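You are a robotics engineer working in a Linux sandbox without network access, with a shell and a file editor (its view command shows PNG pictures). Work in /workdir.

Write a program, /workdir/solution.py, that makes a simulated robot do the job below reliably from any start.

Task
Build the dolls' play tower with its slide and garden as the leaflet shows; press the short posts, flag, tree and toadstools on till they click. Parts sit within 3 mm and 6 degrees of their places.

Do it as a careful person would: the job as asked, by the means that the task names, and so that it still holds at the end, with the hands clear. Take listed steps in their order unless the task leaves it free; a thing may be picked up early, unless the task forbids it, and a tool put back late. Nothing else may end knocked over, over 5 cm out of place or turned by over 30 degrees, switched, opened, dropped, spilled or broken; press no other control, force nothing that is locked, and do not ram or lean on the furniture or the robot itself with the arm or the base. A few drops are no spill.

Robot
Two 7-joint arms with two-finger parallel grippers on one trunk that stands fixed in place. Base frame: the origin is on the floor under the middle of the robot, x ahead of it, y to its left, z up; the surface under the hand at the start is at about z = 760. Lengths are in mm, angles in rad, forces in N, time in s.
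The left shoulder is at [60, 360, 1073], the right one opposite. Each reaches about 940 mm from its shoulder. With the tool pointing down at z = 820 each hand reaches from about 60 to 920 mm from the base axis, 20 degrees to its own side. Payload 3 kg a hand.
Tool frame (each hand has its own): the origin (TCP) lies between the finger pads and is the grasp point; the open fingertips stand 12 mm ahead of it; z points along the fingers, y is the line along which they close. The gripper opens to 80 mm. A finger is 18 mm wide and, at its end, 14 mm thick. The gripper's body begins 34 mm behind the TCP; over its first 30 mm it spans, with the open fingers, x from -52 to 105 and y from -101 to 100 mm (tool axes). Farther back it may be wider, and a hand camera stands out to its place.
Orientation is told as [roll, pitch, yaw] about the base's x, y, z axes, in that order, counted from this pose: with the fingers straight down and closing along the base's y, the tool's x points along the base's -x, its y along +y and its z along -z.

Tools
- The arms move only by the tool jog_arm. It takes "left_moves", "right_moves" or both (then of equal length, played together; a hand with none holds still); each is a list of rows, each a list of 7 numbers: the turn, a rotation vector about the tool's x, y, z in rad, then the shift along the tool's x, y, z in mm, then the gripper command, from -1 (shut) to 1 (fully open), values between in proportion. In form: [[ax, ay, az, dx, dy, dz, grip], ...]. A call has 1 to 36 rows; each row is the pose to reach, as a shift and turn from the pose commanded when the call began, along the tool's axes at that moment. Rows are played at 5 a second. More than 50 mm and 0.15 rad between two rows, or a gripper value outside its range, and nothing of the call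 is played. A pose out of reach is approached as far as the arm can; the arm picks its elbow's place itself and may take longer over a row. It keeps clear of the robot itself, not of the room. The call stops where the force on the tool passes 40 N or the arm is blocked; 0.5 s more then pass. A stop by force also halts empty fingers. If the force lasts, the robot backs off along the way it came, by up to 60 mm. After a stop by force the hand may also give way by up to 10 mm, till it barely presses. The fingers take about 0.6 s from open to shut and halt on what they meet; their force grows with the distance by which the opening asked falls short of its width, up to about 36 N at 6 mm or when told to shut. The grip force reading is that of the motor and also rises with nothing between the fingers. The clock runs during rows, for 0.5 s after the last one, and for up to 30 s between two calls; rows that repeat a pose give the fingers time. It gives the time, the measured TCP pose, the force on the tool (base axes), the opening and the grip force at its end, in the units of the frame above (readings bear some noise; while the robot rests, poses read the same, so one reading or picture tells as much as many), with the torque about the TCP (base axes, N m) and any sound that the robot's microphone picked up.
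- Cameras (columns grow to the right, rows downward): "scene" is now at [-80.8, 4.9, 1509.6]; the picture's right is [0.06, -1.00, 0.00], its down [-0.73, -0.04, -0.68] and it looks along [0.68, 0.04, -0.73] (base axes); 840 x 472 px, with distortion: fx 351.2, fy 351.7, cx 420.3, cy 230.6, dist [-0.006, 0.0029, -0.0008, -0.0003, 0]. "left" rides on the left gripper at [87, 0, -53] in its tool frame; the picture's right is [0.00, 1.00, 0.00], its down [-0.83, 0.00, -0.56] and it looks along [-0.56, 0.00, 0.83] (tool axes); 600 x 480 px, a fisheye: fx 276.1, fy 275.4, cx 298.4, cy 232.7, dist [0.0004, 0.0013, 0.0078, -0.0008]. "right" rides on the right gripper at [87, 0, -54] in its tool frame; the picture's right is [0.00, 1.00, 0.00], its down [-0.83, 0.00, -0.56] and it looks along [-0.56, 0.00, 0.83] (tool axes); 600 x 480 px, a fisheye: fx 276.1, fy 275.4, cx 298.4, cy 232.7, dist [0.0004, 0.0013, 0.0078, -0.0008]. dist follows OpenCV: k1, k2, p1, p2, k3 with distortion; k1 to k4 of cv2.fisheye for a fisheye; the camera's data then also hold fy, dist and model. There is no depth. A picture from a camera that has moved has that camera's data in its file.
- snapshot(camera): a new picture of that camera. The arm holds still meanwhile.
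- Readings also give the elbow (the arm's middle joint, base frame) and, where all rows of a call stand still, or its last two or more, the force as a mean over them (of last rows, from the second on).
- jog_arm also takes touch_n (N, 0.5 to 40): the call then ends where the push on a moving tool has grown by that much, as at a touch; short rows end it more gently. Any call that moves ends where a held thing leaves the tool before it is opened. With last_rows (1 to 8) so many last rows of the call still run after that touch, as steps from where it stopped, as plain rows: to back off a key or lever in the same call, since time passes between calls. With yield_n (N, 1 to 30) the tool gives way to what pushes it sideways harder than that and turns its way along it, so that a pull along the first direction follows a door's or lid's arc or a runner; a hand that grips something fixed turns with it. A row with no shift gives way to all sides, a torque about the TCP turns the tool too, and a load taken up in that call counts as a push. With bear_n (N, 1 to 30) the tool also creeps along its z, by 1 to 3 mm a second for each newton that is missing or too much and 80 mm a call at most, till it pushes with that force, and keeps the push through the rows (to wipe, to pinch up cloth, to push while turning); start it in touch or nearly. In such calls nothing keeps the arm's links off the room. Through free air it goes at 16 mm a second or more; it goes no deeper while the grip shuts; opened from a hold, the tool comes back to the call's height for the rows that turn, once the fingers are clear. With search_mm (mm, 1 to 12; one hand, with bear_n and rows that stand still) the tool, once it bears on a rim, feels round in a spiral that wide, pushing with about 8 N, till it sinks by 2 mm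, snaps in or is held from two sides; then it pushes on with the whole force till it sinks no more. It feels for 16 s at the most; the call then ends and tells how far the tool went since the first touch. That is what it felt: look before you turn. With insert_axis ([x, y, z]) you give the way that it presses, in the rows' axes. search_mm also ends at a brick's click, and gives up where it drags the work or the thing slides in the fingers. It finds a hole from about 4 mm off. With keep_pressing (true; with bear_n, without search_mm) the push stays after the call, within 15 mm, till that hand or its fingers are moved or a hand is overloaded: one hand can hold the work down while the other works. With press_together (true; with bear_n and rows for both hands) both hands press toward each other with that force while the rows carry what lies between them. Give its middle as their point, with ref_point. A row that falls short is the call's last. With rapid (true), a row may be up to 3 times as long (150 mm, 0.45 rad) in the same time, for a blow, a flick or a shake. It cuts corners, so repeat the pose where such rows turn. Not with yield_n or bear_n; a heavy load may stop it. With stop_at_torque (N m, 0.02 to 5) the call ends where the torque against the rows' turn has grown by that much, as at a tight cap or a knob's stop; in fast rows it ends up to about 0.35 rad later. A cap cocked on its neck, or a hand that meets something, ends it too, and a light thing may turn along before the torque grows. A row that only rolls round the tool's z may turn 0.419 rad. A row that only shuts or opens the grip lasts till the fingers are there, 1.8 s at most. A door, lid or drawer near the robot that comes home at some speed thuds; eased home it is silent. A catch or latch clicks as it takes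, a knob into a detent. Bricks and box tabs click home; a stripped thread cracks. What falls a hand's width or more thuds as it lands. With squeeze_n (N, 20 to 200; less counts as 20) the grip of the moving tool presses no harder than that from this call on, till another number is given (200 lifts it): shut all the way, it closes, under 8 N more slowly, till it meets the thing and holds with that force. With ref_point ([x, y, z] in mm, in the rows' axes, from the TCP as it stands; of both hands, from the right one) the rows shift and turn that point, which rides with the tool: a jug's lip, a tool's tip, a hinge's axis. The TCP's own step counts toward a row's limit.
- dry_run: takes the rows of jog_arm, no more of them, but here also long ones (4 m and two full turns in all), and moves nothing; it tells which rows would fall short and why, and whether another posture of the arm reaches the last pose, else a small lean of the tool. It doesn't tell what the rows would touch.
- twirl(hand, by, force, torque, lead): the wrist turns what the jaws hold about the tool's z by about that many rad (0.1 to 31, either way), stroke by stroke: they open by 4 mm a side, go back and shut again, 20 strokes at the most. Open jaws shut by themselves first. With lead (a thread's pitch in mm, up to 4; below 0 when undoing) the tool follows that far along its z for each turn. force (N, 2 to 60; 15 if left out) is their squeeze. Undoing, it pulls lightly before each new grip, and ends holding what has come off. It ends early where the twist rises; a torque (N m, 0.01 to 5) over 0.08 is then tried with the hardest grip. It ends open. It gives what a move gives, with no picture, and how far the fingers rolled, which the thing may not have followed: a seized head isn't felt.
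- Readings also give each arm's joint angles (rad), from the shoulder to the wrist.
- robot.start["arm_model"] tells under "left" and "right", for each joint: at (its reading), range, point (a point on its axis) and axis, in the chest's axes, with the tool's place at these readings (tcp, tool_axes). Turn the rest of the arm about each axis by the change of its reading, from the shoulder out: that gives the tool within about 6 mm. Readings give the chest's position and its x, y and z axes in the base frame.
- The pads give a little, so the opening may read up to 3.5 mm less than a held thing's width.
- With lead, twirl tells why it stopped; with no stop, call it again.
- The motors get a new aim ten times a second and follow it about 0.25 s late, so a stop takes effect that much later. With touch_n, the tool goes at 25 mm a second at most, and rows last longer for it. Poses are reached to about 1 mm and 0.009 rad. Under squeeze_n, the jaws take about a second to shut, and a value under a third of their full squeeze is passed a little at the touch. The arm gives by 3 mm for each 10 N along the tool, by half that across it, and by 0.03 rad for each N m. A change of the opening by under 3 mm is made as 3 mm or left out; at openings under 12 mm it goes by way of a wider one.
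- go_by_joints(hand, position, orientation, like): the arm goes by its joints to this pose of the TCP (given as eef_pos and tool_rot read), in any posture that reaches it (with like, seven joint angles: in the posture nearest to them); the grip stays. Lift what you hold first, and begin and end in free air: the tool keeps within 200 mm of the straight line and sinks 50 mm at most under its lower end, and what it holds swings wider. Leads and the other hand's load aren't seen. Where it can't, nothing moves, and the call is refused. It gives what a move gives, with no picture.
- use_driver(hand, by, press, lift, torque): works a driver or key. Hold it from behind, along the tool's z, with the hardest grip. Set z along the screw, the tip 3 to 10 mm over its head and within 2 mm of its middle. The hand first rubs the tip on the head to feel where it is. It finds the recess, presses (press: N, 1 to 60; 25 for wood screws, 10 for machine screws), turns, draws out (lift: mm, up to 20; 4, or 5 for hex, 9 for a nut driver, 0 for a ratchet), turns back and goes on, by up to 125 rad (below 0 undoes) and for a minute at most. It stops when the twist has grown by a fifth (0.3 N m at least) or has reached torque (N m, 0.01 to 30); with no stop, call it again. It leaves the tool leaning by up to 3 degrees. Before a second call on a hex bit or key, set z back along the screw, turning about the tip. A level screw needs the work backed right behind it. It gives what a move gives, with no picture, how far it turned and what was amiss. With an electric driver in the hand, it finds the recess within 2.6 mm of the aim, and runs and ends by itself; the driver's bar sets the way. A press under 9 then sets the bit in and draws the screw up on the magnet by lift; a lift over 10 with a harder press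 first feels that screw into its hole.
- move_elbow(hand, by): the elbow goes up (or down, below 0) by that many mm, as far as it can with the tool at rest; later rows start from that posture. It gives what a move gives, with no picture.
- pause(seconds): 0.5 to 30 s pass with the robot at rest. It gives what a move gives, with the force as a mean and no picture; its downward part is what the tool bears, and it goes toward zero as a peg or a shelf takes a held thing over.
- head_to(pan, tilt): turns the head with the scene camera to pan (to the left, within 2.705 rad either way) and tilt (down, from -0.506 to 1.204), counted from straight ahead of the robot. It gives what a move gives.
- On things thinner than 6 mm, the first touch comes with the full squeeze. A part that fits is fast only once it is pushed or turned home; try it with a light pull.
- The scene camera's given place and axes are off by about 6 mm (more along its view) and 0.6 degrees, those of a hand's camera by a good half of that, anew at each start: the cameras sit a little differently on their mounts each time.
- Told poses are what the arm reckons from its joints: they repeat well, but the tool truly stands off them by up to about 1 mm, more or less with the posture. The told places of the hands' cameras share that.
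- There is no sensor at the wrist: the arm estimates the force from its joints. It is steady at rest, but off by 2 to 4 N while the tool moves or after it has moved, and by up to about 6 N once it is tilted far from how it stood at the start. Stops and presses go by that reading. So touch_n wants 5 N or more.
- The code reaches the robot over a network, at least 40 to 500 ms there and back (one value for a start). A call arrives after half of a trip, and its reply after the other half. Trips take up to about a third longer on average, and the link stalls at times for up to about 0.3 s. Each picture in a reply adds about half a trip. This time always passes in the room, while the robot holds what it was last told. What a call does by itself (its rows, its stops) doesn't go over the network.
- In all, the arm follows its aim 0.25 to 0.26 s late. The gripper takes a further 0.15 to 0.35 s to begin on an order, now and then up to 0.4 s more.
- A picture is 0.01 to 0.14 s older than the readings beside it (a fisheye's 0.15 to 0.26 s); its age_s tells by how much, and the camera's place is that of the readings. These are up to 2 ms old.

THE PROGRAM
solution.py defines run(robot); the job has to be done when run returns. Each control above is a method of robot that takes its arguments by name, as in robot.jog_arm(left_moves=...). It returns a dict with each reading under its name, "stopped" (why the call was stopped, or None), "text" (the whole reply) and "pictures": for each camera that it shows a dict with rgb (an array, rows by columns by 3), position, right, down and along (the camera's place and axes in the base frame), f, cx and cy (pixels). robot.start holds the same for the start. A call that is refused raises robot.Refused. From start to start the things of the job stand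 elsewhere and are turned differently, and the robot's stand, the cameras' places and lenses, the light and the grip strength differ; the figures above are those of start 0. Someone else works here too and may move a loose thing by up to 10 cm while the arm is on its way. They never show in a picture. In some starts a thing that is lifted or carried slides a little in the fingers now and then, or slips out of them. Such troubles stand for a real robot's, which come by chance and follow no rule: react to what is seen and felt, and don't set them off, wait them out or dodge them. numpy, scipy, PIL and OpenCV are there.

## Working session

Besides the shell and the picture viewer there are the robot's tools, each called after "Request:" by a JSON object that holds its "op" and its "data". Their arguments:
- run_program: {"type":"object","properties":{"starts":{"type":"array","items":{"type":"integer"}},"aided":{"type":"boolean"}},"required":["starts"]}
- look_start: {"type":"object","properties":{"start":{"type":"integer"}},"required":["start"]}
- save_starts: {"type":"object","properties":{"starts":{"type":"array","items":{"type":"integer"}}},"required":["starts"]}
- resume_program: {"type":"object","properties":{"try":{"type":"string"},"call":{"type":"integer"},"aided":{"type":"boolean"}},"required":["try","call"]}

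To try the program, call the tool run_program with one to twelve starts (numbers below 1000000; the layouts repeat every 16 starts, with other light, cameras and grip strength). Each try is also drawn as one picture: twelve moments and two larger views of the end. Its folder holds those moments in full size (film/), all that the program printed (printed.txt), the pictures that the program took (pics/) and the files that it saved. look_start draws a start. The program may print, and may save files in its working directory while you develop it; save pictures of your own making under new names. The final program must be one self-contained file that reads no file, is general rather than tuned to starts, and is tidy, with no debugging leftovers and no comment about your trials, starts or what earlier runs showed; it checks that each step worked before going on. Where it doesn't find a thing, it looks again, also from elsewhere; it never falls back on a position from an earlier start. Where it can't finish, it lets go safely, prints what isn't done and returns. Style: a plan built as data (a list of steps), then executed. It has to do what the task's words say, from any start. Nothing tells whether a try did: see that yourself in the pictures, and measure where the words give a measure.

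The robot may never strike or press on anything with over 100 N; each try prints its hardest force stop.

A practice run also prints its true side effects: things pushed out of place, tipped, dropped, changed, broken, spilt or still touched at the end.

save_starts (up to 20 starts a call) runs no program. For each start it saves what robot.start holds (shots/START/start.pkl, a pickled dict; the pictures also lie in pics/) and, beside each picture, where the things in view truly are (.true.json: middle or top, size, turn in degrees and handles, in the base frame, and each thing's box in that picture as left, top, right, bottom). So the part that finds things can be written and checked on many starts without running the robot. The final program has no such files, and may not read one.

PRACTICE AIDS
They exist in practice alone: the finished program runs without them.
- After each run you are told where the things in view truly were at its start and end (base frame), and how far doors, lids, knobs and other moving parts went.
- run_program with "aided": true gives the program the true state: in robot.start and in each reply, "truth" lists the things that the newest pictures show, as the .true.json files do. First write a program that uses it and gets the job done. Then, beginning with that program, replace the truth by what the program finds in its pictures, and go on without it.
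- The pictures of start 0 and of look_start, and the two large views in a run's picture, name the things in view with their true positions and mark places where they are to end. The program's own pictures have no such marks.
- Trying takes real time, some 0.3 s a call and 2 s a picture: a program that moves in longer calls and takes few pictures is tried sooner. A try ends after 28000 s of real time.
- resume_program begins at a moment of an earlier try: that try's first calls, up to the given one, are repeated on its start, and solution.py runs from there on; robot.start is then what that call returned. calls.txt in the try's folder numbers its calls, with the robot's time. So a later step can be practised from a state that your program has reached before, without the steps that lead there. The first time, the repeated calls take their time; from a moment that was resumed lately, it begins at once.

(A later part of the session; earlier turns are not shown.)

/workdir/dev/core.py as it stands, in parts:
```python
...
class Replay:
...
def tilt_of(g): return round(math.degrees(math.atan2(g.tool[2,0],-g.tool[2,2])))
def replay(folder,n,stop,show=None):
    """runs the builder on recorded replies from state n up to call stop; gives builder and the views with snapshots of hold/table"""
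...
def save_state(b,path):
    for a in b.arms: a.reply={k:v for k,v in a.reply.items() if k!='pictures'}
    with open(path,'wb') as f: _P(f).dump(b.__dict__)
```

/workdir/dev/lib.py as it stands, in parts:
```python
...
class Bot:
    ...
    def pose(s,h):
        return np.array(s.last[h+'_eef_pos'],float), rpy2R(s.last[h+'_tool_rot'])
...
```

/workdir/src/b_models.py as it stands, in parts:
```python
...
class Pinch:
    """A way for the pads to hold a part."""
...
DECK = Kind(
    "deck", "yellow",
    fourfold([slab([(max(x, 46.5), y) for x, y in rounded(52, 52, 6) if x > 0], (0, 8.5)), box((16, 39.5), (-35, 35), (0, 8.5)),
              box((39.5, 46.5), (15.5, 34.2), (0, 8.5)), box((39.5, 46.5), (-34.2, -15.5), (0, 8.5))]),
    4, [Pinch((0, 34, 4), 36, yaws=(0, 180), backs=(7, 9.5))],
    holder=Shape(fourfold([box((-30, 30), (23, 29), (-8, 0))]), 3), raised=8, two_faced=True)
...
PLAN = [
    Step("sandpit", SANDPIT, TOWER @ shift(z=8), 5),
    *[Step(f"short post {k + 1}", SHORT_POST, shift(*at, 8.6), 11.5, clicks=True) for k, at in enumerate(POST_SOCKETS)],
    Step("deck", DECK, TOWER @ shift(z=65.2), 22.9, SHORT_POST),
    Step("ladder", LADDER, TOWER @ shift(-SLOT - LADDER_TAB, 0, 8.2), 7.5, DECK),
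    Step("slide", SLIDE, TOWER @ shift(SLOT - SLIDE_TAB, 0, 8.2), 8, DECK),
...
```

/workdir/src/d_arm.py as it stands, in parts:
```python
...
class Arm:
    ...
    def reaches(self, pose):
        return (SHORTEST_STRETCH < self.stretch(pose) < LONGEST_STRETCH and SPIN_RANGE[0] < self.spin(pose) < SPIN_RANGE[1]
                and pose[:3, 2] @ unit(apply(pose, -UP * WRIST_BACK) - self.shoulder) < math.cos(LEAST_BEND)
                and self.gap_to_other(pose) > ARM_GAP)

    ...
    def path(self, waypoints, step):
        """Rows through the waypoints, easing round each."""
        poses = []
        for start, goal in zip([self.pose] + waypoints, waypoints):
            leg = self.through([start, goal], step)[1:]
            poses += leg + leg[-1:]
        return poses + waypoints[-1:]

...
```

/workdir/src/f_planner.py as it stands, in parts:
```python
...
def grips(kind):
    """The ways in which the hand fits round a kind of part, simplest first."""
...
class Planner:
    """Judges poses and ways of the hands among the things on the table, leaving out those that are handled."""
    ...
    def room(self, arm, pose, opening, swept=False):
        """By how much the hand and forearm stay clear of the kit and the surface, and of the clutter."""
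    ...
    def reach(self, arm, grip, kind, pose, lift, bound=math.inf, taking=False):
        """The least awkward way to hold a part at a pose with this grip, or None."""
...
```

View /workdir/pics/v.png

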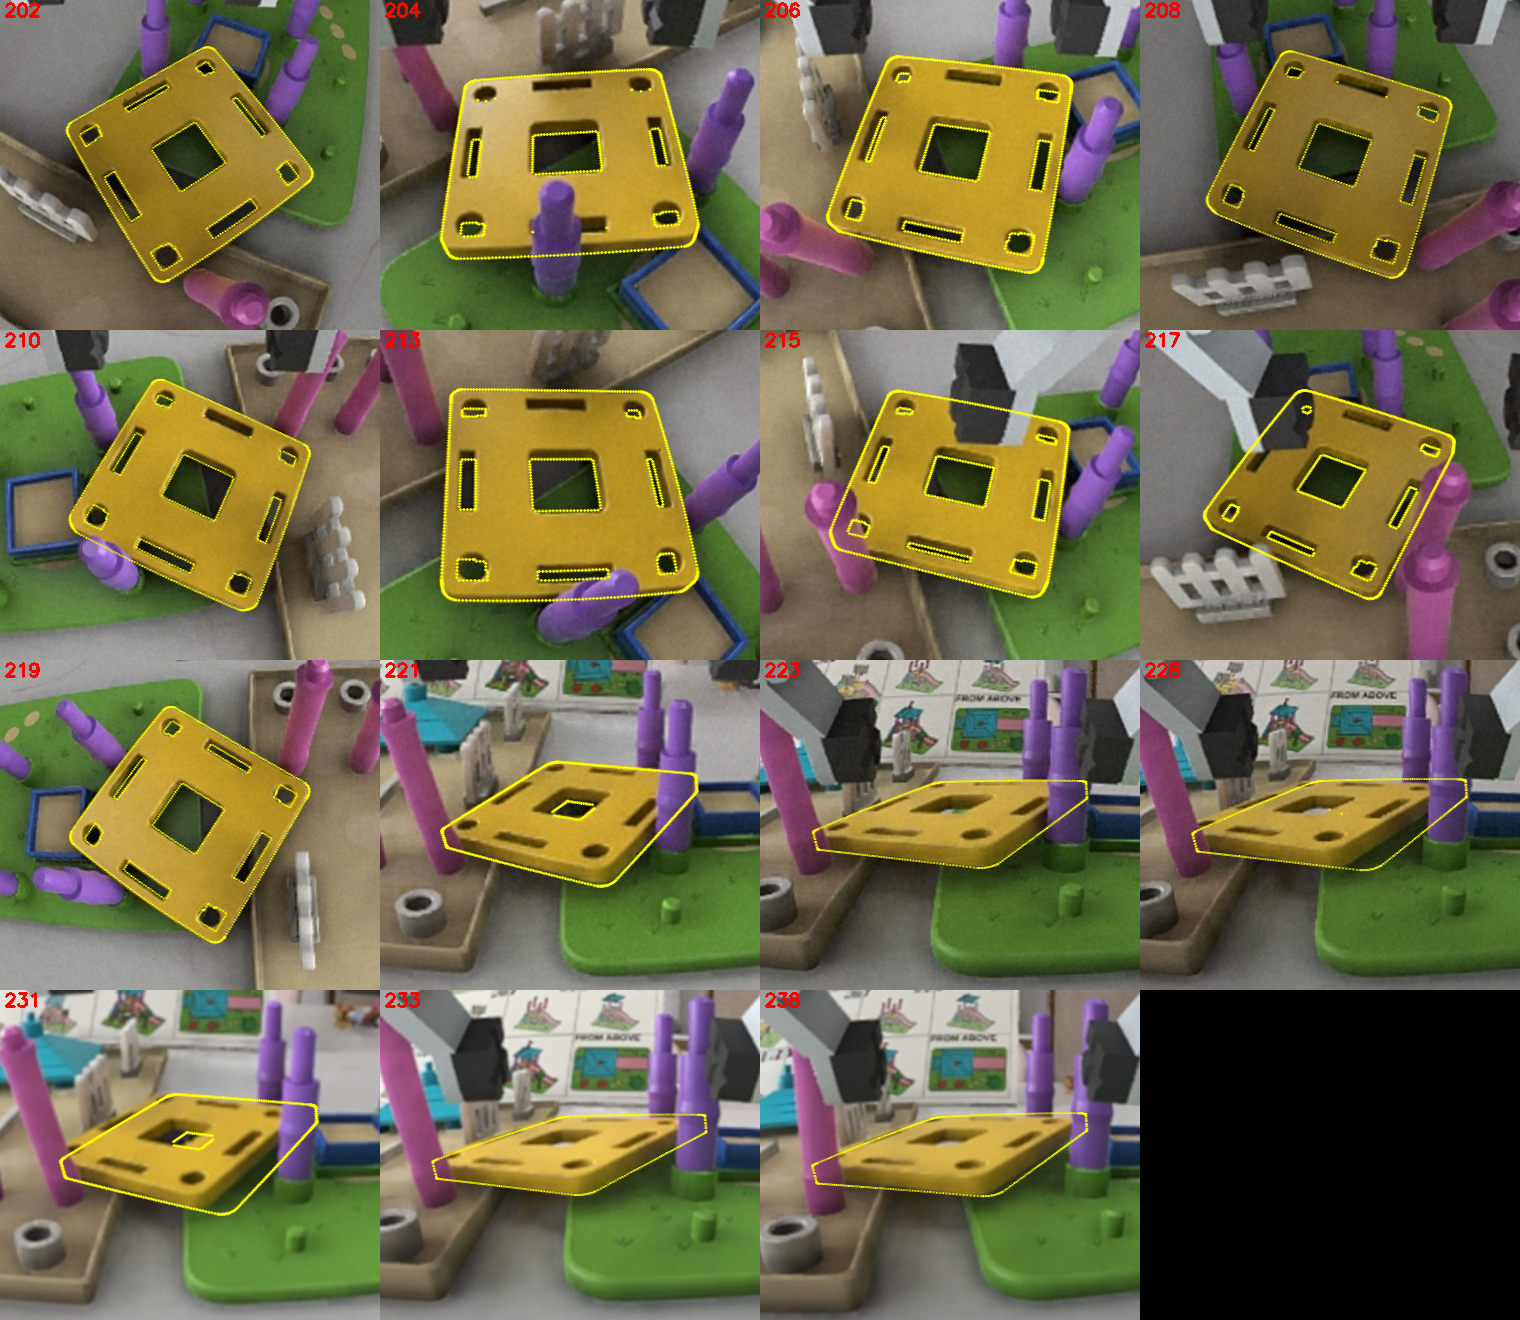

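```bash
cd /workdir/dev; cat core.py; cat rec.py; cat t96.py; cat t97.py; ls ../runs | tail -12; ls ../runs/030_start94 | head -60
```

```text
import glob,pickle,sys,os,json,time
for _f in sorted(glob.glob('/workdir/src/[a-y]_*.py')):
    exec(compile(open(_f).read(),_f,'exec'))
class FakeRobot:
    class Refused(Exception): pass
    def __init__(s,start): s.start=start
def save(name,rgb):
    if rgb.dtype!=np.uint8: rgb=(np.clip(rgb,0,1)*255).astype(np.uint8)
    cv2.imwrite('/workdir/pics/'+name+'.png',np.ascontiguousarray(rgb[...,::-1]))
def overlay(view,items,k=4,pad=14,size=None,flip=True,whole=False):
    """items: (shape, pose in camera frame)"""
    px=np.vstack([view.pixels(apply(T,s.outline(inverse(T)[:3,3],2000)[0])) for s,T in items]+[np.zeros((0,2))])
    px=px[(np.abs(px)<2000).all(1)]
    if whole or not len(px): lo=np.zeros(2);hi=view.size
    else: lo=np.maximum(px.min(0)-pad,0).astype(int); hi=np.minimum(px.max(0)+pad,view.size).astype(int)
    if size:
        k=min(size[0]/(hi-lo)[0],size[1]/(hi-lo)[1]); c=(lo+hi)/2; W,H=size
    else:
        c=(lo+hi)/2; W,H=((hi-lo)*k).astype(int)
    M=np.array([[k,0,W/2-k*c[0]],[0,k,H/2-k*c[1]]])
    if flip: M=np.array([[-k,0,W/2+k*c[0]],[0,-k,H/2+k*c[1]]])
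    im=(np.clip(cv2.warpAffine(view.rgb,M,(int(W),int(H)),flags=cv2.INTER_CUBIC),0,1)*255).astype(np.uint8)
    for u in px@M[:,:2].T+M[:,2]:
        cv2.circle(im,(int(round(u[0]*16)),int(round(u[1]*16))),14 if k>1.6 else 6,(255,255,0),-1,cv2.LINE_AA,4)
    return im
def ortho(view,cam,o,ex,ey,w,h,res=5,step=10,grid=True):
    u=(np.arange(int(w*res))+.5)/res-w/2; v=h/2-(np.arange(int(h*res))+.5)/res
    P=np.asarray(o,float)+u[None,:,None]*np.asarray(ex,float)+v[:,None,None]*np.asarray(ey,float)
    im=(np.clip(cv2.remap(view.rgb,view.pixels(apply(inverse(cam),P)).astype(np.float32),None,cv2.INTER_CUBIC),0,1)*255).astype(np.uint8)
    if grid:
      for k in range(-60,61):
        x=int(round((k*step+w/2)*res-.5)); y=int(round((h/2-k*step)*res-.5))
        if 0<=x<im.shape[1]:
            im[::4,x]=(255,255,255) if k else (0,0,255); cv2.putText(im,str(k*step),(x+2,12),0,.4,(0,0,0),1)
        if 0<=y<im.shape[0]:
            im[y,::4]=(255,255,255) if k else (0,0,255); cv2.putText(im,str(k*step),(2,y-2),0,.4,(0,0,0),1)
    return im
def tile(ims,cols):
    H=max(i.shape[0] for i in ims); W=max(i.shape[1] for i in ims)
    ims=[np.pad(i,((0,H-i.shape[0]),(0,W-i.shape[1]),(0,0))) for i in ims]
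    ims+= [np.zeros_like(ims[0])]*(-len(ims)%cols)
    return np.vstack([np.hstack(ims[i:i+cols]) for i in range(0,len(ims),cols)])
def truth(s):
    T={}
    for c in ['scene','left','right']:
        for t in json.load(open(f'/workdir/shots/{s}/pics/000_{c}.true.json'))['things']:
            T[(t['name'],tuple(t['centre']))]=t
    o={}
    for t in T.values(): o.setdefault(t['name'],[]).append(t)
    return o
np.set_printoptions(precision=2,suppress=True,linewidth=160)
class Replay:
    class Refused(Exception): pass
    class End(BaseException): pass
    def __init__(s,folder,stop=None):
        f=glob.glob(f'/workdir/runs/{folder}/rec.pkl')[0]
        s.start,s.log=pickle.load(open(f,'rb')); s.n=0; s.stop=stop
    def __getattr__(s,name):
        def call(**kw):
            if s.n>=len(s.log) or s.n==s.stop: raise s.End()
            nm,k,rep=s.log[s.n]; s.n+=1
            if nm!=name: print('replay diverged at',s.n,nm,name); raise s.End()
            if isinstance(rep,tuple): raise s.Refused(rep[1])
            rep=dict(rep)
            if rep.get('pictures'): rep['pictures']={c:{**p,'rgb':cv2.imdecode(p['rgb'],1)} for c,p in rep['pictures'].items()}
            return rep
        return call
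class _U(pickle.Unpickler):
    def persistent_load(s,p):
        K={k.name:k for k in [k for k,_ in KIT]+[TRAY,PLATE]}
        return {'kind':lambda n:K[n],'step':lambda n:[x for x in PLAN if x.name==n][0],'robot':lambda n:None,'cls':lambda n:globals()[n]}[p[0]](p[1])
@cache
def _wb(folder): return {a:white_balance(p) for a,p in Replay(folder).start['pictures'].items()}
def state(folder,n,robot=None):
    b=Builder.__new__(Builder); b.__dict__.update(_U(open(glob.glob(f'/workdir/runs/{folder}/state_{n}.pkl')[0],'rb')).load())
    for a in b.arms:
        a.robot=robot
        if not hasattr(a,'white_balance'): a.white_balance=_wb(folder)[a.name]
    return b
def trace(*a): print(*a)
def tilt_of(g): return round(math.degrees(math.atan2(g.tool[2,0],-g.tool[2,2])))
def replay(folder,n,stop,show=None):
    """runs the builder on recorded replies from state n up to call stop; gives builder and the views with snapshots of hold/table"""
    R=Replay(folder); base=0
    if R.start.get('clock',1)>0.5: base=min(int(f.split('state_')[1][:-4]) for f in glob.glob(f'/workdir/runs/{folder}/state_*.pkl'))
    R.n=n-base; R.stop=stop-base; b=state(folder,n,R); seen={}; _l=Arm.look; _p=Arm.play; last=[None]
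    def note():
        if last[0]:
            k,v=last[0]; seen[k]=(v,[(t.kind,t.pose.copy()) for t in b.table.things]); last[0]=None
    def look(self):
        note(); v=_l(self); last[0]=(R.n+base,v); return v
    def play(self,*a,**k):
        note(); return _p(self,*a,**k)
    Arm.look=look; Arm.play=play
    try:
        for st in b.open_steps(): b.carry_out(st)
    except R.End: pass
    except Trouble as e: print('Trouble',e)
    finally: note(); Arm.look=_l; Arm.play=_p
    return b,seen
def shown(seen,k,names,size=(420,420),also=(),pad=25):
    v,things=seen[k]; cam=inverse(v.pose)
    c=[(np.linalg.norm(p[:3,3]-v.tool[:3,3]),kd,p) for kd,p in things if kd.name in names]
    _,kd,p=min(c,key=lambda x:x[0])
    return overlay(v,[(kd.looks[0][0],cam@p)]+[(sh,cam@things[-1][1]) for sh in also],size=size,pad=pad)
def views_of(folder,calls,n=None):
    """the recorded views at these calls, with the builder of the last state before the first"""
    ns=sorted(int(f.split('state_')[1][:-4]) for f in glob.glob(f'/workdir/runs/{folder}/state_*.pkl'))
    b=state(folder,n or max([k for k in ns if k<=calls[0]] or ns[:1])); R=Replay(folder); base=ns[0] if R.start.get('clock',1)>0.5 else 0; out=[]
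    for c in calls:
        while R.log[c-1-base][0]!='snapshot': c+=1
        nm,k,rep=R.log[c-1-base]; arm=[a for a in b.arms if a.name==k['camera']][0]; p=rep['pictures'][arm.name]
        w=next((r[arm.name+'_width'] for _,_,r in R.log[c-1-base::-1] if arm.name+'_width' in r),80.)
        v=View({**p,'rgb':cv2.imdecode(p['rgb'],1)},arm); v.tool=v.told@inverse(arm.camera); v.hand=hand_in_view(w); out.append(v)
    return b,out
def both(v,kind,pose,size=(330,330),pad=30):
    import copy
    it=[(kind.looks[0][0],inverse(v.pose)@pose)]; w=copy.copy(v); w.rgb=np.repeat(v.likely(kind.colour)[...,None],3,2)*.7
    return [overlay(v,it,size=size,pad=pad),overlay(w,it,size=size,pad=pad)]
class _P(pickle.Pickler):
    def persistent_id(s,o):
        if isinstance(o,Kind): return ('kind',o.name)
        if isinstance(o,Step): return ('step',o.name)
        if isinstance(o,Replay): return ('robot',0)
        if isinstance(o,type) and globals().get(o.__name__) is o and o.__module__==Kind.__module__: return ('cls',o.__name__)
def save_state(b,path):
    for a in b.arms: a.reply={k:v for k,v in a.reply.items() if k!='pictures'}
    with open(path,'wb') as f: _P(f).dump(b.__dict__)
# dev only: records replies for replay, saves the state at each step for resuming
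import pickle as _pk, traceback as _tb, time as _tm, os as _os, json as _js
np.set_printoptions(precision=2,suppress=True,linewidth=200)
_R=[None]
_LOG=open('trace.txt','w')
def trace(*a): print(f'[{_R[0].base+len(_R[0].log)}]' if _R[0] else '',*a,file=_LOG,flush=True)
class _Rec:
    def __init__(s,r): s._r=r; s.start=r.start; s.Refused=r.Refused; s.log=[]; s.base=0
    def __getattr__(s,name):
        f=getattr(s._r,name)
        def call(**kw):
            try: rep=f(**kw)
            except s.Refused as e:
                s.log.append((name,kw,('refused',str(e)))); trace('REFUSED',name,e); raise
            d=dict(rep)
            if d.get('pictures'): d['pictures']={c:{**p,'rgb':cv2.imencode('.jpg',np.asarray(p['rgb']),[1,98,cv2.IMWRITE_JPEG_SAMPLING_FACTOR,cv2.IMWRITE_JPEG_SAMPLING_FACTOR_444])[1]} for c,p in d['pictures'].items()}
            s.log.append((name,kw,d)); return rep
        return call
_KINDS={k.name:k for k in [k for k,_ in KIT]+[TRAY,PLATE]}
class _P(_pk.Pickler):
    def persistent_id(s,o):
        if isinstance(o,Kind): return ('kind',o.name)
        if isinstance(o,Step) and any(o is x for x in PLAN): return ('step',o.name)
        if isinstance(o,_Rec): return ('robot',0)
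        if isinstance(o,type) and globals().get(o.__name__) is o and o.__module__==Kind.__module__: return ('cls',o.__name__)
class _U(_pk.Unpickler):
    def persistent_load(s,p):
        return {'kind':lambda n:_KINDS[n],'step':lambda n:[x for x in PLAN if x.name==n][0],'robot':lambda n:_R[0],'cls':lambda n:globals()[n]}[p[0]](p[1])
_run=run; _carry=Builder.carry_out
_CFG=_js.load(open('/workdir/dev/cfg.json'))
class _Stop(BaseException): pass
def _saving(self,step,*a):
    n=_R[0].base+len(_R[0].log)
    if step.name==_CFG.get('until'): raise _Stop()
    with open(f'state_{n}.pkl','wb') as f: _P(f).dump(self.__dict__)
    trace('state',step.name); return _carry(self,step,*a)
Builder.carry_out=_saving
def run(robot):
    r=_R[0]=_Rec(robot); t=_tm.time()
    try:
        if robot.start.get('clock',1)>0.5 and _CFG.get('state'):
            r.base=int(_CFG['state'].split('state_')[1].split('.')[0])
            def init(self,robot):
                self.__dict__.update(_U(open(_CFG['state'],'rb')).load())
                for a in self.arms:
                    a.robot=robot
                    if a.name+'_eef_pos' in robot.start: a._read(robot.start)
            Builder.__init__=init; Builder.prepare=lambda self:_CFG.get("inspect") and self.inspect()
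            def skipping(self,step,*a):
                if not any(p.step is step for p in self.table.parts): return _saving(self,step,*a)
            Builder.carry_out=skipping
        _run(r)
    except _Stop: pass
    except Exception as e: trace(_tb.format_exc()); print(repr(e))
    finally:
        _pk.dump((robot.start,r.log),open('rec.pkl','wb')); print('calls',len(r.log),'real s',round(_tm.time()-t),'cpu s',round(_tm.process_time()))
from core import *
f='030_start84'
st=[s for s in PLAN if s.name=='railing 2'][0]
calls=[312,327,339,341,345,347,349,351]
b,vs=views_of(f,calls,351); T=b.table; ims=[]
for c,v in zip(calls,vs):
    im=both(v,RAILING,T.seat(st),size=(380,380),pad=20)[0]; cv2.putText(im,str(c),(4,16),0,.6,(255,0,0),2); ims.append(im)
save('v',tile(ims,4))
R=Replay(f)
for c in list(range(313,321))+list(range(329,339)):
    nm,k,rep=R.log[c-1]; print(c,nm,{a:b for a,b in k.items() if 'moves' not in a and 'axis' not in a},rep.get('left_eef_pos'),rep.get('left_ft_force'),rep.get('left_wrist_torque'),rep.get('left_width'),rep.get('left_tool_rot'))
print(R.log[333][2]['text'][:900])
from core import *
f='030_start94'
b,seen=replay(f,190,264)
ims=[]
for c in [k for k in sorted(seen) if k>200][:16]:
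    v,things=seen[c]; p=[p for k,p in things if k is DECK][0]
    if c<211: p=[p for k,p in seen[212 if 212 in seen else 213][1] if k is DECK][0]
    im=overlay(v,[(DECK.looks[0][0],inverse(v.pose)@p)],size=(380,330),pad=35); cv2.putText(im,str(c),(4,16),0,.6,(255,0,0),2); ims.append(im)
save('v',tile(ims,4))
R=Replay(f)
for c in list(range(196,202))+list(range(222,228))+list(range(233,237))+list(range(259,263)):
    nm,k,rep=R.log[c-1]; a='right' if 'right_moves' in k else 'left'; print(c,nm,rep.get(a+'_eef_pos'),rep.get(a+'_ft_force'),rep.get(a+'_width'),rep.get(a+'_tool_rot'),rep.get('stopped'),rep.get('heard'))
for c,(nm,k,rep) in enumerate(R.log[:300],1):
    if 'left_moves' in k and c>186: print(c,rep['left_joint angles'],rep['left_eef_pos'])
027_start78
027_start79
028_start78
029_start78
030_start67
030_start72
030_start75
030_start77
030_start84
030_start90
030_start94
030_start95
calls.txt
film
film.png
pics
printed.txt
rec.pkl
solution.py
state_124.pkl
state_145.pkl
state_167.pkl
state_190.pkl
state_54.pkl
state_95.pkl
trace.txt
```

```bash
cd /workdir/dev; cat > t98.py <<'E'
from core import *
import glob,os
for f in sorted(glob.glob('/workdir/runs/0[23]*_start*')):
    if not os.path.exists(f+'/rec.pkl'): continue
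    n=os.path.basename(f)
    try: R=Replay(n)
    except Exception as e: print(n,'bad'); continue
    out=[]
    for a in ('left','right'):
        q=np.array([r[a+'_joint angles'] for _,_,r in R.log if isinstance(r,dict) and a+'_joint angles' in r])
        if len(q): out.append(f"{a[0]} j1 {q[:,0].min():.1f}..{q[:,0].max():.1f} j2 {q[:,1].min():.1f}..{q[:,1].max():.1f} j3 {q[:,2].min():.1f}..{q[:,2].max():.1f} j5 {q[:,4].min():.1f}..{q[:,4].max():.1f} j6 {q[:,5].min():.1f}..{q[:,5].max():.1f}")
    print(n,*out,sep=' | ')
print(R.start['arm_model']['left'])
E
python t98.py; cd ..; sed -n '/\[199\]/,/\[300\]/p' runs/030_start94/trace.txt | cut -c1-260 | head -90
```

```text
020_start20 | l j1 -2.9..1.1 j2 -1.5..1.0 j3 -0.8..2.5 j5 -1.4..2.2 j6 0.1..1.6 | r j1 -0.8..1.4 j2 -1.0..1.2 j3 -0.9..1.0 j5 -1.9..0.8 j6 -0.2..1.5
020_start26 | l j1 -1.3..0.7 j2 -0.8..1.5 j3 -0.4..1.8 j5 -1.5..2.4 j6 -0.2..1.3 | r j1 -0.8..1.1 j2 -0.7..1.1 j3 -0.2..1.0 j5 -1.4..0.3 j6 0.1..1.4
020_start27 | l j1 -0.6..0.9 j2 -0.6..0.9 j3 -0.2..1.0 j5 -1.5..0.3 j6 0.1..1.3 | r j1 -2.9..1.0 j2 -1.3..1.4 j3 -0.3..2.7 j5 -2.0..0.4 j6 0.1..2.1
020_start28 | l j1 -0.5..1.0 j2 -0.7..1.1 j3 -0.5..0.9 j5 -1.1..1.2 j6 0.1..1.6 | r j1 -1.1..0.8 j2 -0.7..1.0 j3 -0.4..1.2 j5 -1.3..0.6 j6 -0.2..1.4
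021_start39 | l j1 -1.0..0.8 j2 -0.7..1.3 j3 -0.3..0.7 j5 -1.2..0.3 j6 0.1..1.5 | r j1 -1.2..0.7 j2 -0.8..0.9 j3 -0.2..1.0 j5 -1.5..0.4 j6 0.1..1.4
021_start40 | l j1 -0.8..0.8 j2 -0.7..1.1 j3 -0.5..0.8 j5 -1.4..0.5 j6 0.1..1.5 | r j1 -0.3..0.9 j2 -0.7..1.1 j3 -0.3..0.6 j5 -1.1..0.2 j6 0.3..1.4
021_start43 | l j1 -1.0..0.9 j2 -0.7..0.9 j3 -0.2..1.0 j5 -1.6..0.4 j6 0.1..1.3 | r j1 -2.5..0.8 j2 -0.8..1.7 j3 -0.3..2.8 j5 -2.1..2.2 j6 -0.1..1.6
021_start44 | l j1 -1.5..1.1 j2 -0.9..1.2 j3 -0.7..0.8 j5 -1.2..0.6 j6 0.1..1.5 | r j1 -1.0..1.1 j2 -0.7..1.1 j3 -0.6..0.9 j5 -1.3..1.0 j6 -0.0..1.9
021_start45 | l j1 -0.5..1.0 j2 -0.7..1.3 j3 -0.4..0.7 j5 -1.1..0.4 j6 0.2..1.5 | r j1 -0.6..1.2 j2 -0.7..1.1 j3 -0.6..0.7 j5 -1.5..0.6 j6 0.0..1.5
021_start47 | l j1 -0.7..1.1 j2 -0.9..1.0 j3 -0.8..0.8 j5 -1.3..0.6 j6 0.2..1.5 | r j1 -2.9..0.8 j2 -0.8..1.1 j3 -0.2..2.8 j5 -1.9..1.4 j6 -0.0..1.5
021_start48 | l j1 -1.2..0.5 j2 -0.7..1.0 j3 -0.1..1.5 j5 -2.0..0.9 j6 0.1..1.3 | r j1 -2.1..0.7 j2 -0.7..1.1 j3 -0.3..2.8 j5 -1.3..1.7 j6 -0.2..1.4
022_start43
023_start43 | l j1 -2.8..-0.6 j2 -1.0..1.4 j3 0.1..2.6 j5 -1.0..0.6 j6 0.5..1.8 | r j1 -1.9..0.7 j2 -0.8..0.8 j3 -0.3..2.5 j5 -1.0..2.7 j6 -0.2..1.2
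024_start43 | l j1 -1.0..0.6 j2 -1.2..-0.1 j3 0.1..1.5 j5 -0.0..1.3 j6 0.3..1.3 | r j1 -2.0..1.6 j2 -1.0..1.1 j3 -0.8..2.8 j5 -2.2..1.6 j6 -0.5..1.9
026_start49 | l j1 -0.5..1.0 j2 -0.7..1.1 j3 -0.5..0.7 j5 -1.1..0.6 j6 0.2..1.5 | r j1 -2.9..1.0 j2 -1.2..1.0 j3 -0.6..2.9 j5 -1.2..0.8 j6 0.2..1.5
026_start50 | l j1 -2.6..0.8 j2 -0.9..1.0 j3 -0.3..2.9 j5 -1.9..1.2 j6 0.1..1.4 | r j1 -0.4..1.3 j2 -0.7..1.1 j3 -0.5..0.6 j5 -1.3..0.3 j6 0.1..1.4
026_start51 | l j1 -0.2..1.2 j2 -0.7..1.1 j3 -0.9..0.5 j5 -1.1..0.9 j6 -0.1..1.5 | r j1 -0.6..0.8 j2 -0.6..1.2 j3 -0.4..1.1 j5 -1.8..0.8 j6 -0.1..1.5
026_start52 | l j1 -0.5..1.1 j2 -0.9..1.1 j3 -0.8..0.7 j5 -1.1..0.6 j6 0.1..1.5 | r j1 -0.8..0.9 j2 -0.6..0.9 j3 -0.4..0.7 j5 -1.4..0.4 j6 0.1..1.4
026_start53 | l j1 -0.3..1.3 j2 -0.7..1.2 j3 -0.8..0.8 j5 -1.2..0.6 j6 0.1..1.6 | r j1 -1.1..0.7 j2 -0.7..1.1 j3 -0.4..0.9 j5 -1.4..0.7 j6 0.1..1.5
026_start54 | l j1 -1.2..0.9 j2 -0.8..1.0 j3 -0.6..0.8 j5 -1.5..0.4 j6 -0.3..1.5 | r j1 -2.8..1.5 j2 -1.1..1.1 j3 -0.7..2.8 j5 -1.3..1.2 j6 0.1..1.5
026_start57 | l j1 -0.4..1.2 j2 -0.7..1.2 j3 -0.9..0.6 j5 -1.3..0.8 j6 0.1..1.4 | r j1 -1.0..1.0 j2 -0.7..1.1 j3 -0.2..1.1 j5 -1.4..0.3 j6 0.1..1.5
027_start52 | l j1 -2.9..0.9 j2 -1.1..1.1 j3 -0.6..2.8 j5 -1.2..0.9 j6 0.1..1.5 | r j1 -0.8..1.3 j2 -0.7..1.0 j3 -0.8..1.2 j5 -1.9..0.7 j6 -0.0..1.4
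027_start55 | l j1 -2.9..0.9 j2 -1.1..1.3 j3 -0.4..2.8 j5 -1.2..0.9 j6 0.0..1.5 | r j1 -2.9..1.0 j2 -0.8..1.0 j3 -0.6..2.5 j5 -1.6..0.4 j6 -0.0..1.4
027_start58 | l j1 -2.0..0.6 j2 -1.1..0.9 j3 -0.3..2.8 j5 -1.9..1.1 j6 0.1..1.3 | r j1 -0.6..1.5 j2 -0.7..1.1 j3 -0.8..0.6 j5 -1.3..1.1 j6 0.1..1.4
027_start60 | l j1 -0.3..1.1 j2 -0.7..1.2 j3 -0.6..0.8 j5 -1.2..0.5 j6 0.1..1.4 | r j1 -1.0..1.0 j2 -0.8..1.1 j3 -0.4..1.0 j5 -1.3..1.2 j6 -0.2..1.4
027_start64 | l j1 -2.9..0.2 j2 -1.1..1.0 j3 -0.2..2.9 j5 -2.0..0.8 j6 0.0..1.5 | r j1 -0.7..1.2 j2 -0.8..1.1 j3 -0.6..1.5 j5 -1.7..0.7 j6 -0.0..1.3
027_start68 | l j1 -1.0..1.1 j2 -0.9..1.0 j3 -0.7..1.3 j5 -1.2..0.6 j6 0.2..1.5 | r j1 -0.8..2.9 j2 -1.0..0.9 j3 -2.7..1.3 j5 -1.9..0.8 j6 -0.0..1.4
027_start78 | l j1 -0.8..0.7 j2 -0.7..1.1 j3 -0.4..1.0 j5 -1.2..0.4 j6 -0.1..1.5 | r j1 -0.4..1.4 j2 -0.8..1.1 j3 -0.7..0.6 j5 -1.2..1.0 j6 0.2..1.6
028_start78 | l j1 -0.0..0.6 j2 0.2..0.8 j3 -0.1..0.6 j5 -0.5..0.1 j6 0.7..1.2 | r j1 0.0..0.0 j2 -0.7..-0.7 j3 -0.4..-0.4 j5 -0.3..-0.3 j6 1.2..1.2
029_start78 | l j1 0.0..0.7 j2 0.2..0.8 j3 -0.3..0.5 j5 -0.6..0.3 j6 0.1..1.2 | r j1 0.0..0.0 j2 -0.7..-0.7 j3 -0.4..-0.4 j5 -0.3..-0.3 j6 1.2..1.2
030_start67 | l j1 -0.6..0.7 j2 -0.6..1.1 j3 -0.2..0.6 j5 -1.1..0.3 j6 0.2..1.5 | r j1 -1.0..1.2 j2 -0.7..1.1 j3 -0.7..1.2 j5 -1.2..0.6 j6 -0.3..1.5
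030_start72 | l j1 -0.3..0.3 j2 -0.6..0.9 j3 -0.2..0.6 j5 -1.2..0.4 j6 0.1..1.5 | r j1 -0.3..1.2 j2 -0.8..1.1 j3 -0.7..0.6 j5 -1.0..0.4 j6 0.3..1.4
030_start75 | l j1 -1.0..0.6 j2 -0.7..1.0 j3 -0.2..1.3 j5 -1.5..0.3 j6 0.1..1.3 | r j1 -2.9..0.9 j2 -0.8..1.0 j3 -0.2..2.6 j5 -2.0..1.6 j6 -0.4..1.4
030_start77 | l j1 -0.8..1.0 j2 -0.7..1.2 j3 -0.4..0.9 j5 -1.1..0.3 j6 -0.3..1.5 | r j1 -0.8..1.1 j2 -0.7..1.1 j3 -0.3..1.0 j5 -1.5..0.4 j6 -0.0..1.6
030_start84 | l j1 -0.5..1.2 j2 -0.9..1.0 j3 -0.7..0.9 j5 -1.2..0.8 j6 0.2..1.5 | r j1 -0.9..1.2 j2 -0.6..0.9 j3 -0.7..1.1 j5 -1.9..0.5 j6 0.0..1.5
030_start90 | l j1 -1.0..1.0 j2 -0.7..1.1 j3 -0.7..1.4 j5 -1.6..0.6 j6 -0.3..1.3 | r j1 -0.5..1.5 j2 -0.8..1.0 j3 -0.9..0.6 j5 -1.3..1.2 j6 0.1..1.3
030_start94 | l j1 -0.8..2.9 j2 -1.6..1.0 j3 -2.6..1.0 j5 -1.6..0.4 j6 -0.3..1.6 | r j1 -0.3..0.7 j2 -0.7..1.0 j3 -0.5..0.6 j5 -1.2..0.3 j6 0.2..1.5
030_start95 | l j1 -2.9..0.7 j2 -1.3..1.1 j3 -0.3..2.9 j5 -1.2..1.3 j6 0.1..1.6 | r j1 -2.9..1.0 j2 -0.9..1.1 j3 -0.6..2.8 j5 -1.8..1.1 j6 -0.0..1.5
{'at': [0.35901, -0.08395, 0.08378, 2.18742, 0.00803, 1.03865, 0.43825], 'range': [[-2.86234, 2.86234], [-1.72788, 1.72788], [-2.86234, 2.86234], [0.10472, 3.03687], [-2.86234, 2.86234], [-0.57596, 3.12414], [-3.64774, 2.07694]], 'point': [[60.0, 360.0, 0.0], [60.0, 360.0, 0.0], [35.2, 369.3, 314.9], [109.5, 334.1, 321.8], [446.6, 175.3, 197.7], [446.6, 175.3, 197.7], [526.2, 138.0, 90.7]], 'axis': [[0.0, 0.0, -1.0], [0.3514, 0.9362, 0.0], [0.0785, -0.0295, -0.9965], [0.4282, 0.9037, 0.007], [-0.7799, 0.3656, 0.5081], [0.4245, 0.9054, 0.0001], [0.0007, -0.0005, 1.0]], 'slides': [False, False, False, False, False, False, False], 'tcp': [526.1, 138.0, -9.3], 'tool_axes': [[-1.0, 0.0002, 0.0007], [0.0002, 1.0, 0.0005], [-0.0007, 0.0005, -1.0]]}
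[199] TROUBLE stopped in row 22 (left hand): the held thing left the tool; the commanded pose is now the measured one
[202] unsure tall post 0.15 0.26 144 5
[210] tray [-0.02 -0.11 -0.94  0.   -0.    0.  ] 0.67 994
[210] locate deck [688. 158. 791.] | 1273 [686. 162. 784.] 172 0.87 0.97 | 1266 [686. 162. 784.] 172 0.86 0.97 | 1255 [686. 161. 776.] 8 0.86 0.96
[219] tray [ 1.15 -0.49 -0.99  0.    0.   -0.  ] 0.67 1124
[219] locate tall post [645. 230. 809.] | 257 [651. 221. 764.] 12 0.70 0.75 | 221 [651. 221. 764.] 12 0.66 0.74 | 220 [639. 233. 845.] 168 0.63 0.78
[219] == deck None left 32 None None 1.0
[223] part [ 1.61 -0.01  0.46  0.    0.   -0.01] 0.78 0.93 232
[225] TROUBLE the fingers shut on nothing
[228] == deck None right 32 None None 0.6
[233] part [ 3.95  5.34  0.2  -0.    0.   -0.09] 0.53 0.69 162
[235] TROUBLE the fingers shut on nothing
[238] == deck None left 0 None None 0.4
[241] elbow left 32 [ 289.  423. 1297.] [ 277.  388. 1315.] 1.1 [ 2.59 -0.64 -2.19  1.95 -0.67  0.9  -0.03] [ 2.75 -0.53 -2.39  1.97 -0.49  0.83 -0.14]
[242] elsewhere tall post [18.42  1.57  0.12] 0.25 0.56 0.75
[242] TROUBLE not where it was: tall post
[248] elbow left 38 [ 276.  474. 1290.] [ 254.  376. 1335.] 0.2 [ 2.35 -0.7  -2.03  1.99 -0.74  1.03  0.47] [ 2.84 -0.41 -2.6   2.03 -0.27  0.86  0.18]
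[251] elbow left 36 [ 274.  476. 1291.] [ 261.  395. 1328.] 0.4 [ 2.35 -0.69 -2.1   1.99 -0.76  0.93 -1.05] [ 2.74 -0.45 -2.54  2.02 -0.35  0.78 -1.3 ]
[254] elbow left 33 [ 270.  461. 1302.] [ 259.  409. 1328.] 0.8 [ 2.39 -0.63 -2.12  2.07 -0.89  0.72 -2.38] [ 2.62 -0.47 -2.4   2.1  -0.62  0.59 -2.54]
[255] tray [ 1.24  2.25 -1.76  0.   -0.    0.  ] 0.68 1168
[255] upright tall post [652.25 222.82 763.19] 0.76
[255] == deck None left 18 None None 0.7
[257] unsure railing 0.42 0.8 113 13
[259] part [ 2.73  1.46 -0.26 -0.    0.   -0.04] 0.69 0.94 237
[261] TROUBLE the fingers shut on nothing
[264] unsure deck 0.36 0.68 179 11
[264] == tall post None left 0 0 (0, 0, 62) 18.0
[265] elbow left 41 [ 306.  463. 1262.] [ 291.  393. 1301.] 0.2 [ 2.48 -0.8  -2.15  2.15 -1.45  0.65  1.31] [ 2.79 -0.58 -2.49  2.17 -1.19  0.41  1.22]
[267] elbow left 43 [ 280.  483. 1280.] [ 252.  373. 1337.] 0.6 [ 2.33 -0.76 -1.95  1.93 -0.83  1.06 -0.04] [ 2.85 -0.4  -2.59  1.97 -0.27  0.84 -0.37]
[268] unsure deck 0.18 0.54 376 7
[270] part [ 5.43  4.27  0.13  0.   -0.   -0.  ] 0.92 1.0 385
[274] elbow left 35 [ 308.  448. 1266.] [ 300.  395. 1292.] 0.4 [ 2.56 -0.75 -2.29  1.93 -0.77  0.83 -0.08] [ 2.81 -0.61 -2.57  1.96 -0.49  0.72 -0.24]
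[276] hold [0.  0.1 0. ] [-0.   0.1 -0. ] 0.92 0.98 220 
[276] off [-0.15  1.31 49.04] 0.1
[278] hold [0.  0.2 0.2] [-0.1  0.2 -0. ] 0.90 0.99 218 
[278] off [ 0.38 -0.59 14.29] 0.2
[280] hold [0.  0.2 0. ] [-0.1  0.1 -0. ] 0.90 0.99 216 
[280] off [-0.29  0.24  3.55] 0.3
[281] sunk [-0.03  0.11 -0.47] [ 1.2 -0.1 -0.3]
[284] released 0.93 1.00 244 0.19 0.41 66
[284] == tall post None left 0 0 (0, 0, 62) 8.0
[286] elbow left 33 [ 261.  468. 1307.] [ 252.  417. 1331.] 0.4 [ 2.33 -0.62 -2.08  1.96 -0.67  0.96 -0.21] [ 2.56 -0.45 -2.36  1.99 -0.42  0.87 -0.36]
[287] unsure deck 0.23 0.58 285 8
[287] unsure railing 0.42 0.54 175 8
[289] part [-0.04  0.01  0.03  0.    0.   -0.01] 0.94 1.0 398
[293] elbow left 33 [ 296.  464. 1273.] [ 290.  401. 1301.] 0.4 [ 2.48 -0.72 -2.29  1.97 -0.76  0.8  -0.15] [ 2.79 -0.56 -2.63  2.   -0.43  0.68 -0.35]
[294] short 45.661800227323496 0.003026306985777736 ht_joint angles: [-0.157, -0.654, -0.267, 2.587, -0.173, 1.19, 0.161]
right_elbow: [-71.1, -361.1, 1372.0]
left joints allow a turn about the tool's z of: [4.363, -1.222]
chest position: [0.2, 0.1, 1073.1]
chest axes: [[1.0, 0.0, 0.0], [0.0, 1.0, 0.0], [0.0, 0.0, 1.0]]
head pan, tilt: [0.068, 0.777]
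[294] TROUBLE the arm fell short
[296] => None 10.5
[297] elbow left 87 [ 386.  369. 1097.] [ 385.  369. 1108.] 0.1 [ 2.86 -1.49 -1.57  1.8  -1.49  1.55  0.73] [ 2.86 -1.45 -1.6   1.8  -1.46  1.51  0.73]
[298] short 48.20456810014553 0.2602453158883114 t_joint angles: [-0.157, -0.654, -0.267, 2.587, -0.173, 1.192, 0.161]
right_elbow: [-71.1, -361.1, 1372.0]
left joints allow a turn about the tool's z of: [4.363, -1.222]
chest position: [0.2, 0.1, 1073.1]
chest axes: [[1.0, 0.0, 0.0], [0.0, 1.0, 0.0], [0.0, 0.0, 1.0]]
head pan, tilt: [0.068, 0.777]
[298] TROUBLE the arm fell short
[300] => None 10.5
```

```bash
cd /workdir/dev; cat > t99.py <<'E'
from core import *
f='030_start94'
_t=trace; trace=lambda *a:None
b,seen=replay(f,190,220)
save_state(b,'/tmp/s94.pkl')
T=b.table; d=[p for p in T.parts if p.kind is DECK][0]; st=[s for s in PLAN if s.name=='deck'][0]
print(d.pose.round(2),d.lost)
DECK.pinches += [Pinch((x,34,4),36,yaws=(0,180),backs=(7,9.5),cost=1) for x in (-5,5)]+[Pinch((29.9,29.9,4),57.4,yaws=(-45,135),backs=(7,9.5),cost=2)]
grips.cache_clear()
P=Planner(T,d)
print(len(grips(DECK)))
for g in grips(DECK):
    for arm in b.arms:
        best=None
        for al in DECK.turns:
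            tool=d.pose@al@g.tool
            if not arm.reaches(tool): continue
            r=P.room(arm,tool,g.opening,swept=True)[0]
            if best is None or r>best: best=r
        if best is not None and best>-1.4: print(g.pinch.point,tilt_of(g),arm.name,round(best,1),(lambda r:r and round(r.cost,1))(P.reach(arm,g,DECK,d.pose,14)))
E
python t99.py
```

```text
== deck deck left 0 0 (0, 34, 4) 0.5
elbow left 28 [ 318.  428. 1261.] [ 314.  392. 1276.] 0.1 [-0.46  0.75  0.69  1.65 -0.56  0.95 -2.71] [-0.26  0.66  0.44  1.66 -0.35  0.89 -2.83]
part [-0.14 -0.07 -0.06  0.    0.    0.  ] 0.8 1.0 797
deck: stopped in row 22 (left hand): the held thing left the tool; the commanded pose is now the measured one
TROUBLE stopped in row 22 (left hand): the held thing left the tool; the commanded pose is now the measured one
unsure tall post 0.15 0.29 144 5
tray [-0.01 -0.1  -0.98  0.   -0.    0.  ] 0.68 1015
locate deck [688. 158. 791.] | 1256 [686. 162. 784.] 172 0.86 0.97 | 1253 [686. 162. 784.] 172 0.86 0.97 | 1252 [686. 161. 776.] 8 0.86 0.96
tray [ 1.13 -0.35 -1.22  0.    0.   -0.  ] 0.68 1117
locate tall post [645. 230. 809.] | 245 [651. 221. 764.] 12 0.69 0.74 | 234 [651. 221. 764.] 12 0.67 0.74 | 198 [639. 233. 845.] 168 0.59 0.80
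== deck None left 32 None None 1.0
[[  0.85   0.53  -0.   686.08]
 [ -0.52   0.84   0.14 160.59]
 [  0.07  -0.12   0.99 775.82]
 [  0.     0.     0.     1.  ]] False
236
(29.9, 29.9, 4) -8 left 5.7 0.1
(29.9, 29.9, 4) 8 left -1.1 None
(29.9, 29.9, 4) -16 left 0.2 1.5
(29.9, 29.9, 4) -8 left 5.7 0.1
(29.9, 29.9, 4) 8 left 0.2 None
(29.9, 29.9, 4) -16 left 0.2 1.5
(29.9, 29.9, 4) 16 left -1.1 17.0
```

```bash
cd /workdir; grep -h "== railing" runs/02[0-9]_start*/trace.txt runs/030*/trace.txt | awk '{$1=""; print}' | sed 's/ == railing //' | awk '{print $(NF-3),$(NF-2),$(NF-1)}' | sort | uniq -c; for f in runs/02[0-9]_start* runs/030*; do grep "== railing" $f/trace.txt | grep -v "(0, 0, 33)" | sed "s|^|$f |"; done
```

```text
     11 (-21, 0, 33)
      1 (0, 0, 31)
     56 (0, 0, 33)
      3 (21, 0, 33)
      3 0 None None
      5 18 None None
      6 26 None None
runs/020_start20 [410] == railing railing 2 left 16 16 (-21, 0, 33) 4.9
runs/020_start26 [456] == railing None left 18 None None 0.7
runs/020_start26 [465] == railing None left 26 None None 1.4
runs/020_start26 [474] == railing None left 18 None None 1.5
runs/020_start26 [483] == railing None left 26 None None 1.1
runs/020_start26 [492] == railing None left 0 None None 3.4
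runs/020_start26 [501] == railing None left 18 None None 0.6
runs/020_start26 [510] == railing None left 26 None None 1.8
runs/020_start26 [520] == railing None left 0 None None 3.6
runs/020_start26 [534] == railing None left 0 None None 2.6
runs/020_start26 [543] == railing None left 18 None None 1.5
runs/020_start26 [552] == railing None left 26 None None 4.5
runs/020_start26 [562] == railing None left 26 None None 1.9
runs/020_start26 [566] == railing None left 26 None None 1.9
runs/020_start26 [575] == railing None left 18 None None 3.6
runs/020_start27 [361] == railing railing 2 right 26 64 (0, 0, 31) 26.2
runs/020_start28 [335] == railing railing 2 left 24 24 (-21, 0, 33) 3.4
runs/020_start28 [347] == railing railing 2 left 24 24 (-21, 0, 33) 3.1
runs/020_start28 [368] == railing railing 2 left 24 24 (-21, 0, 33) 3.1
runs/020_start30 [297] == railing railing 1 left 8 8 (21, 0, 33) 2.5
runs/026_start52 [311] == railing railing 2 left 16 16 (-21, 0, 33) 6.1
runs/026_start54 [316] == railing railing 2 left 8 8 (21, 0, 33) 4.6
runs/027_start52 [341] == railing railing 2 left 16 16 (-21, 0, 33) 5.6
runs/027_start60 [301] == railing railing 2 left 24 24 (-21, 0, 33) 3.1
runs/027_start68 [295] == railing railing 2 left 16 16 (-21, 0, 33) 5.1
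runs/027_start78 [282] == railing railing 1 left 8 8 (21, 0, 33) 2.4
runs/027_start78 [346] == railing railing 2 left 27 24 (-21, 0, 33) 5.3
runs/029_start78 [346] == railing railing 2 left 27 24 (-21, 0, 33) 5.3
runs/030_start84 [299] == railing railing 2 left 16 16 (-21, 0, 33) 5.6grep: runs/025_start62/trace.txt: No such file or directory
grep: runs/025_start63/trace.txt: No such file or directory
```

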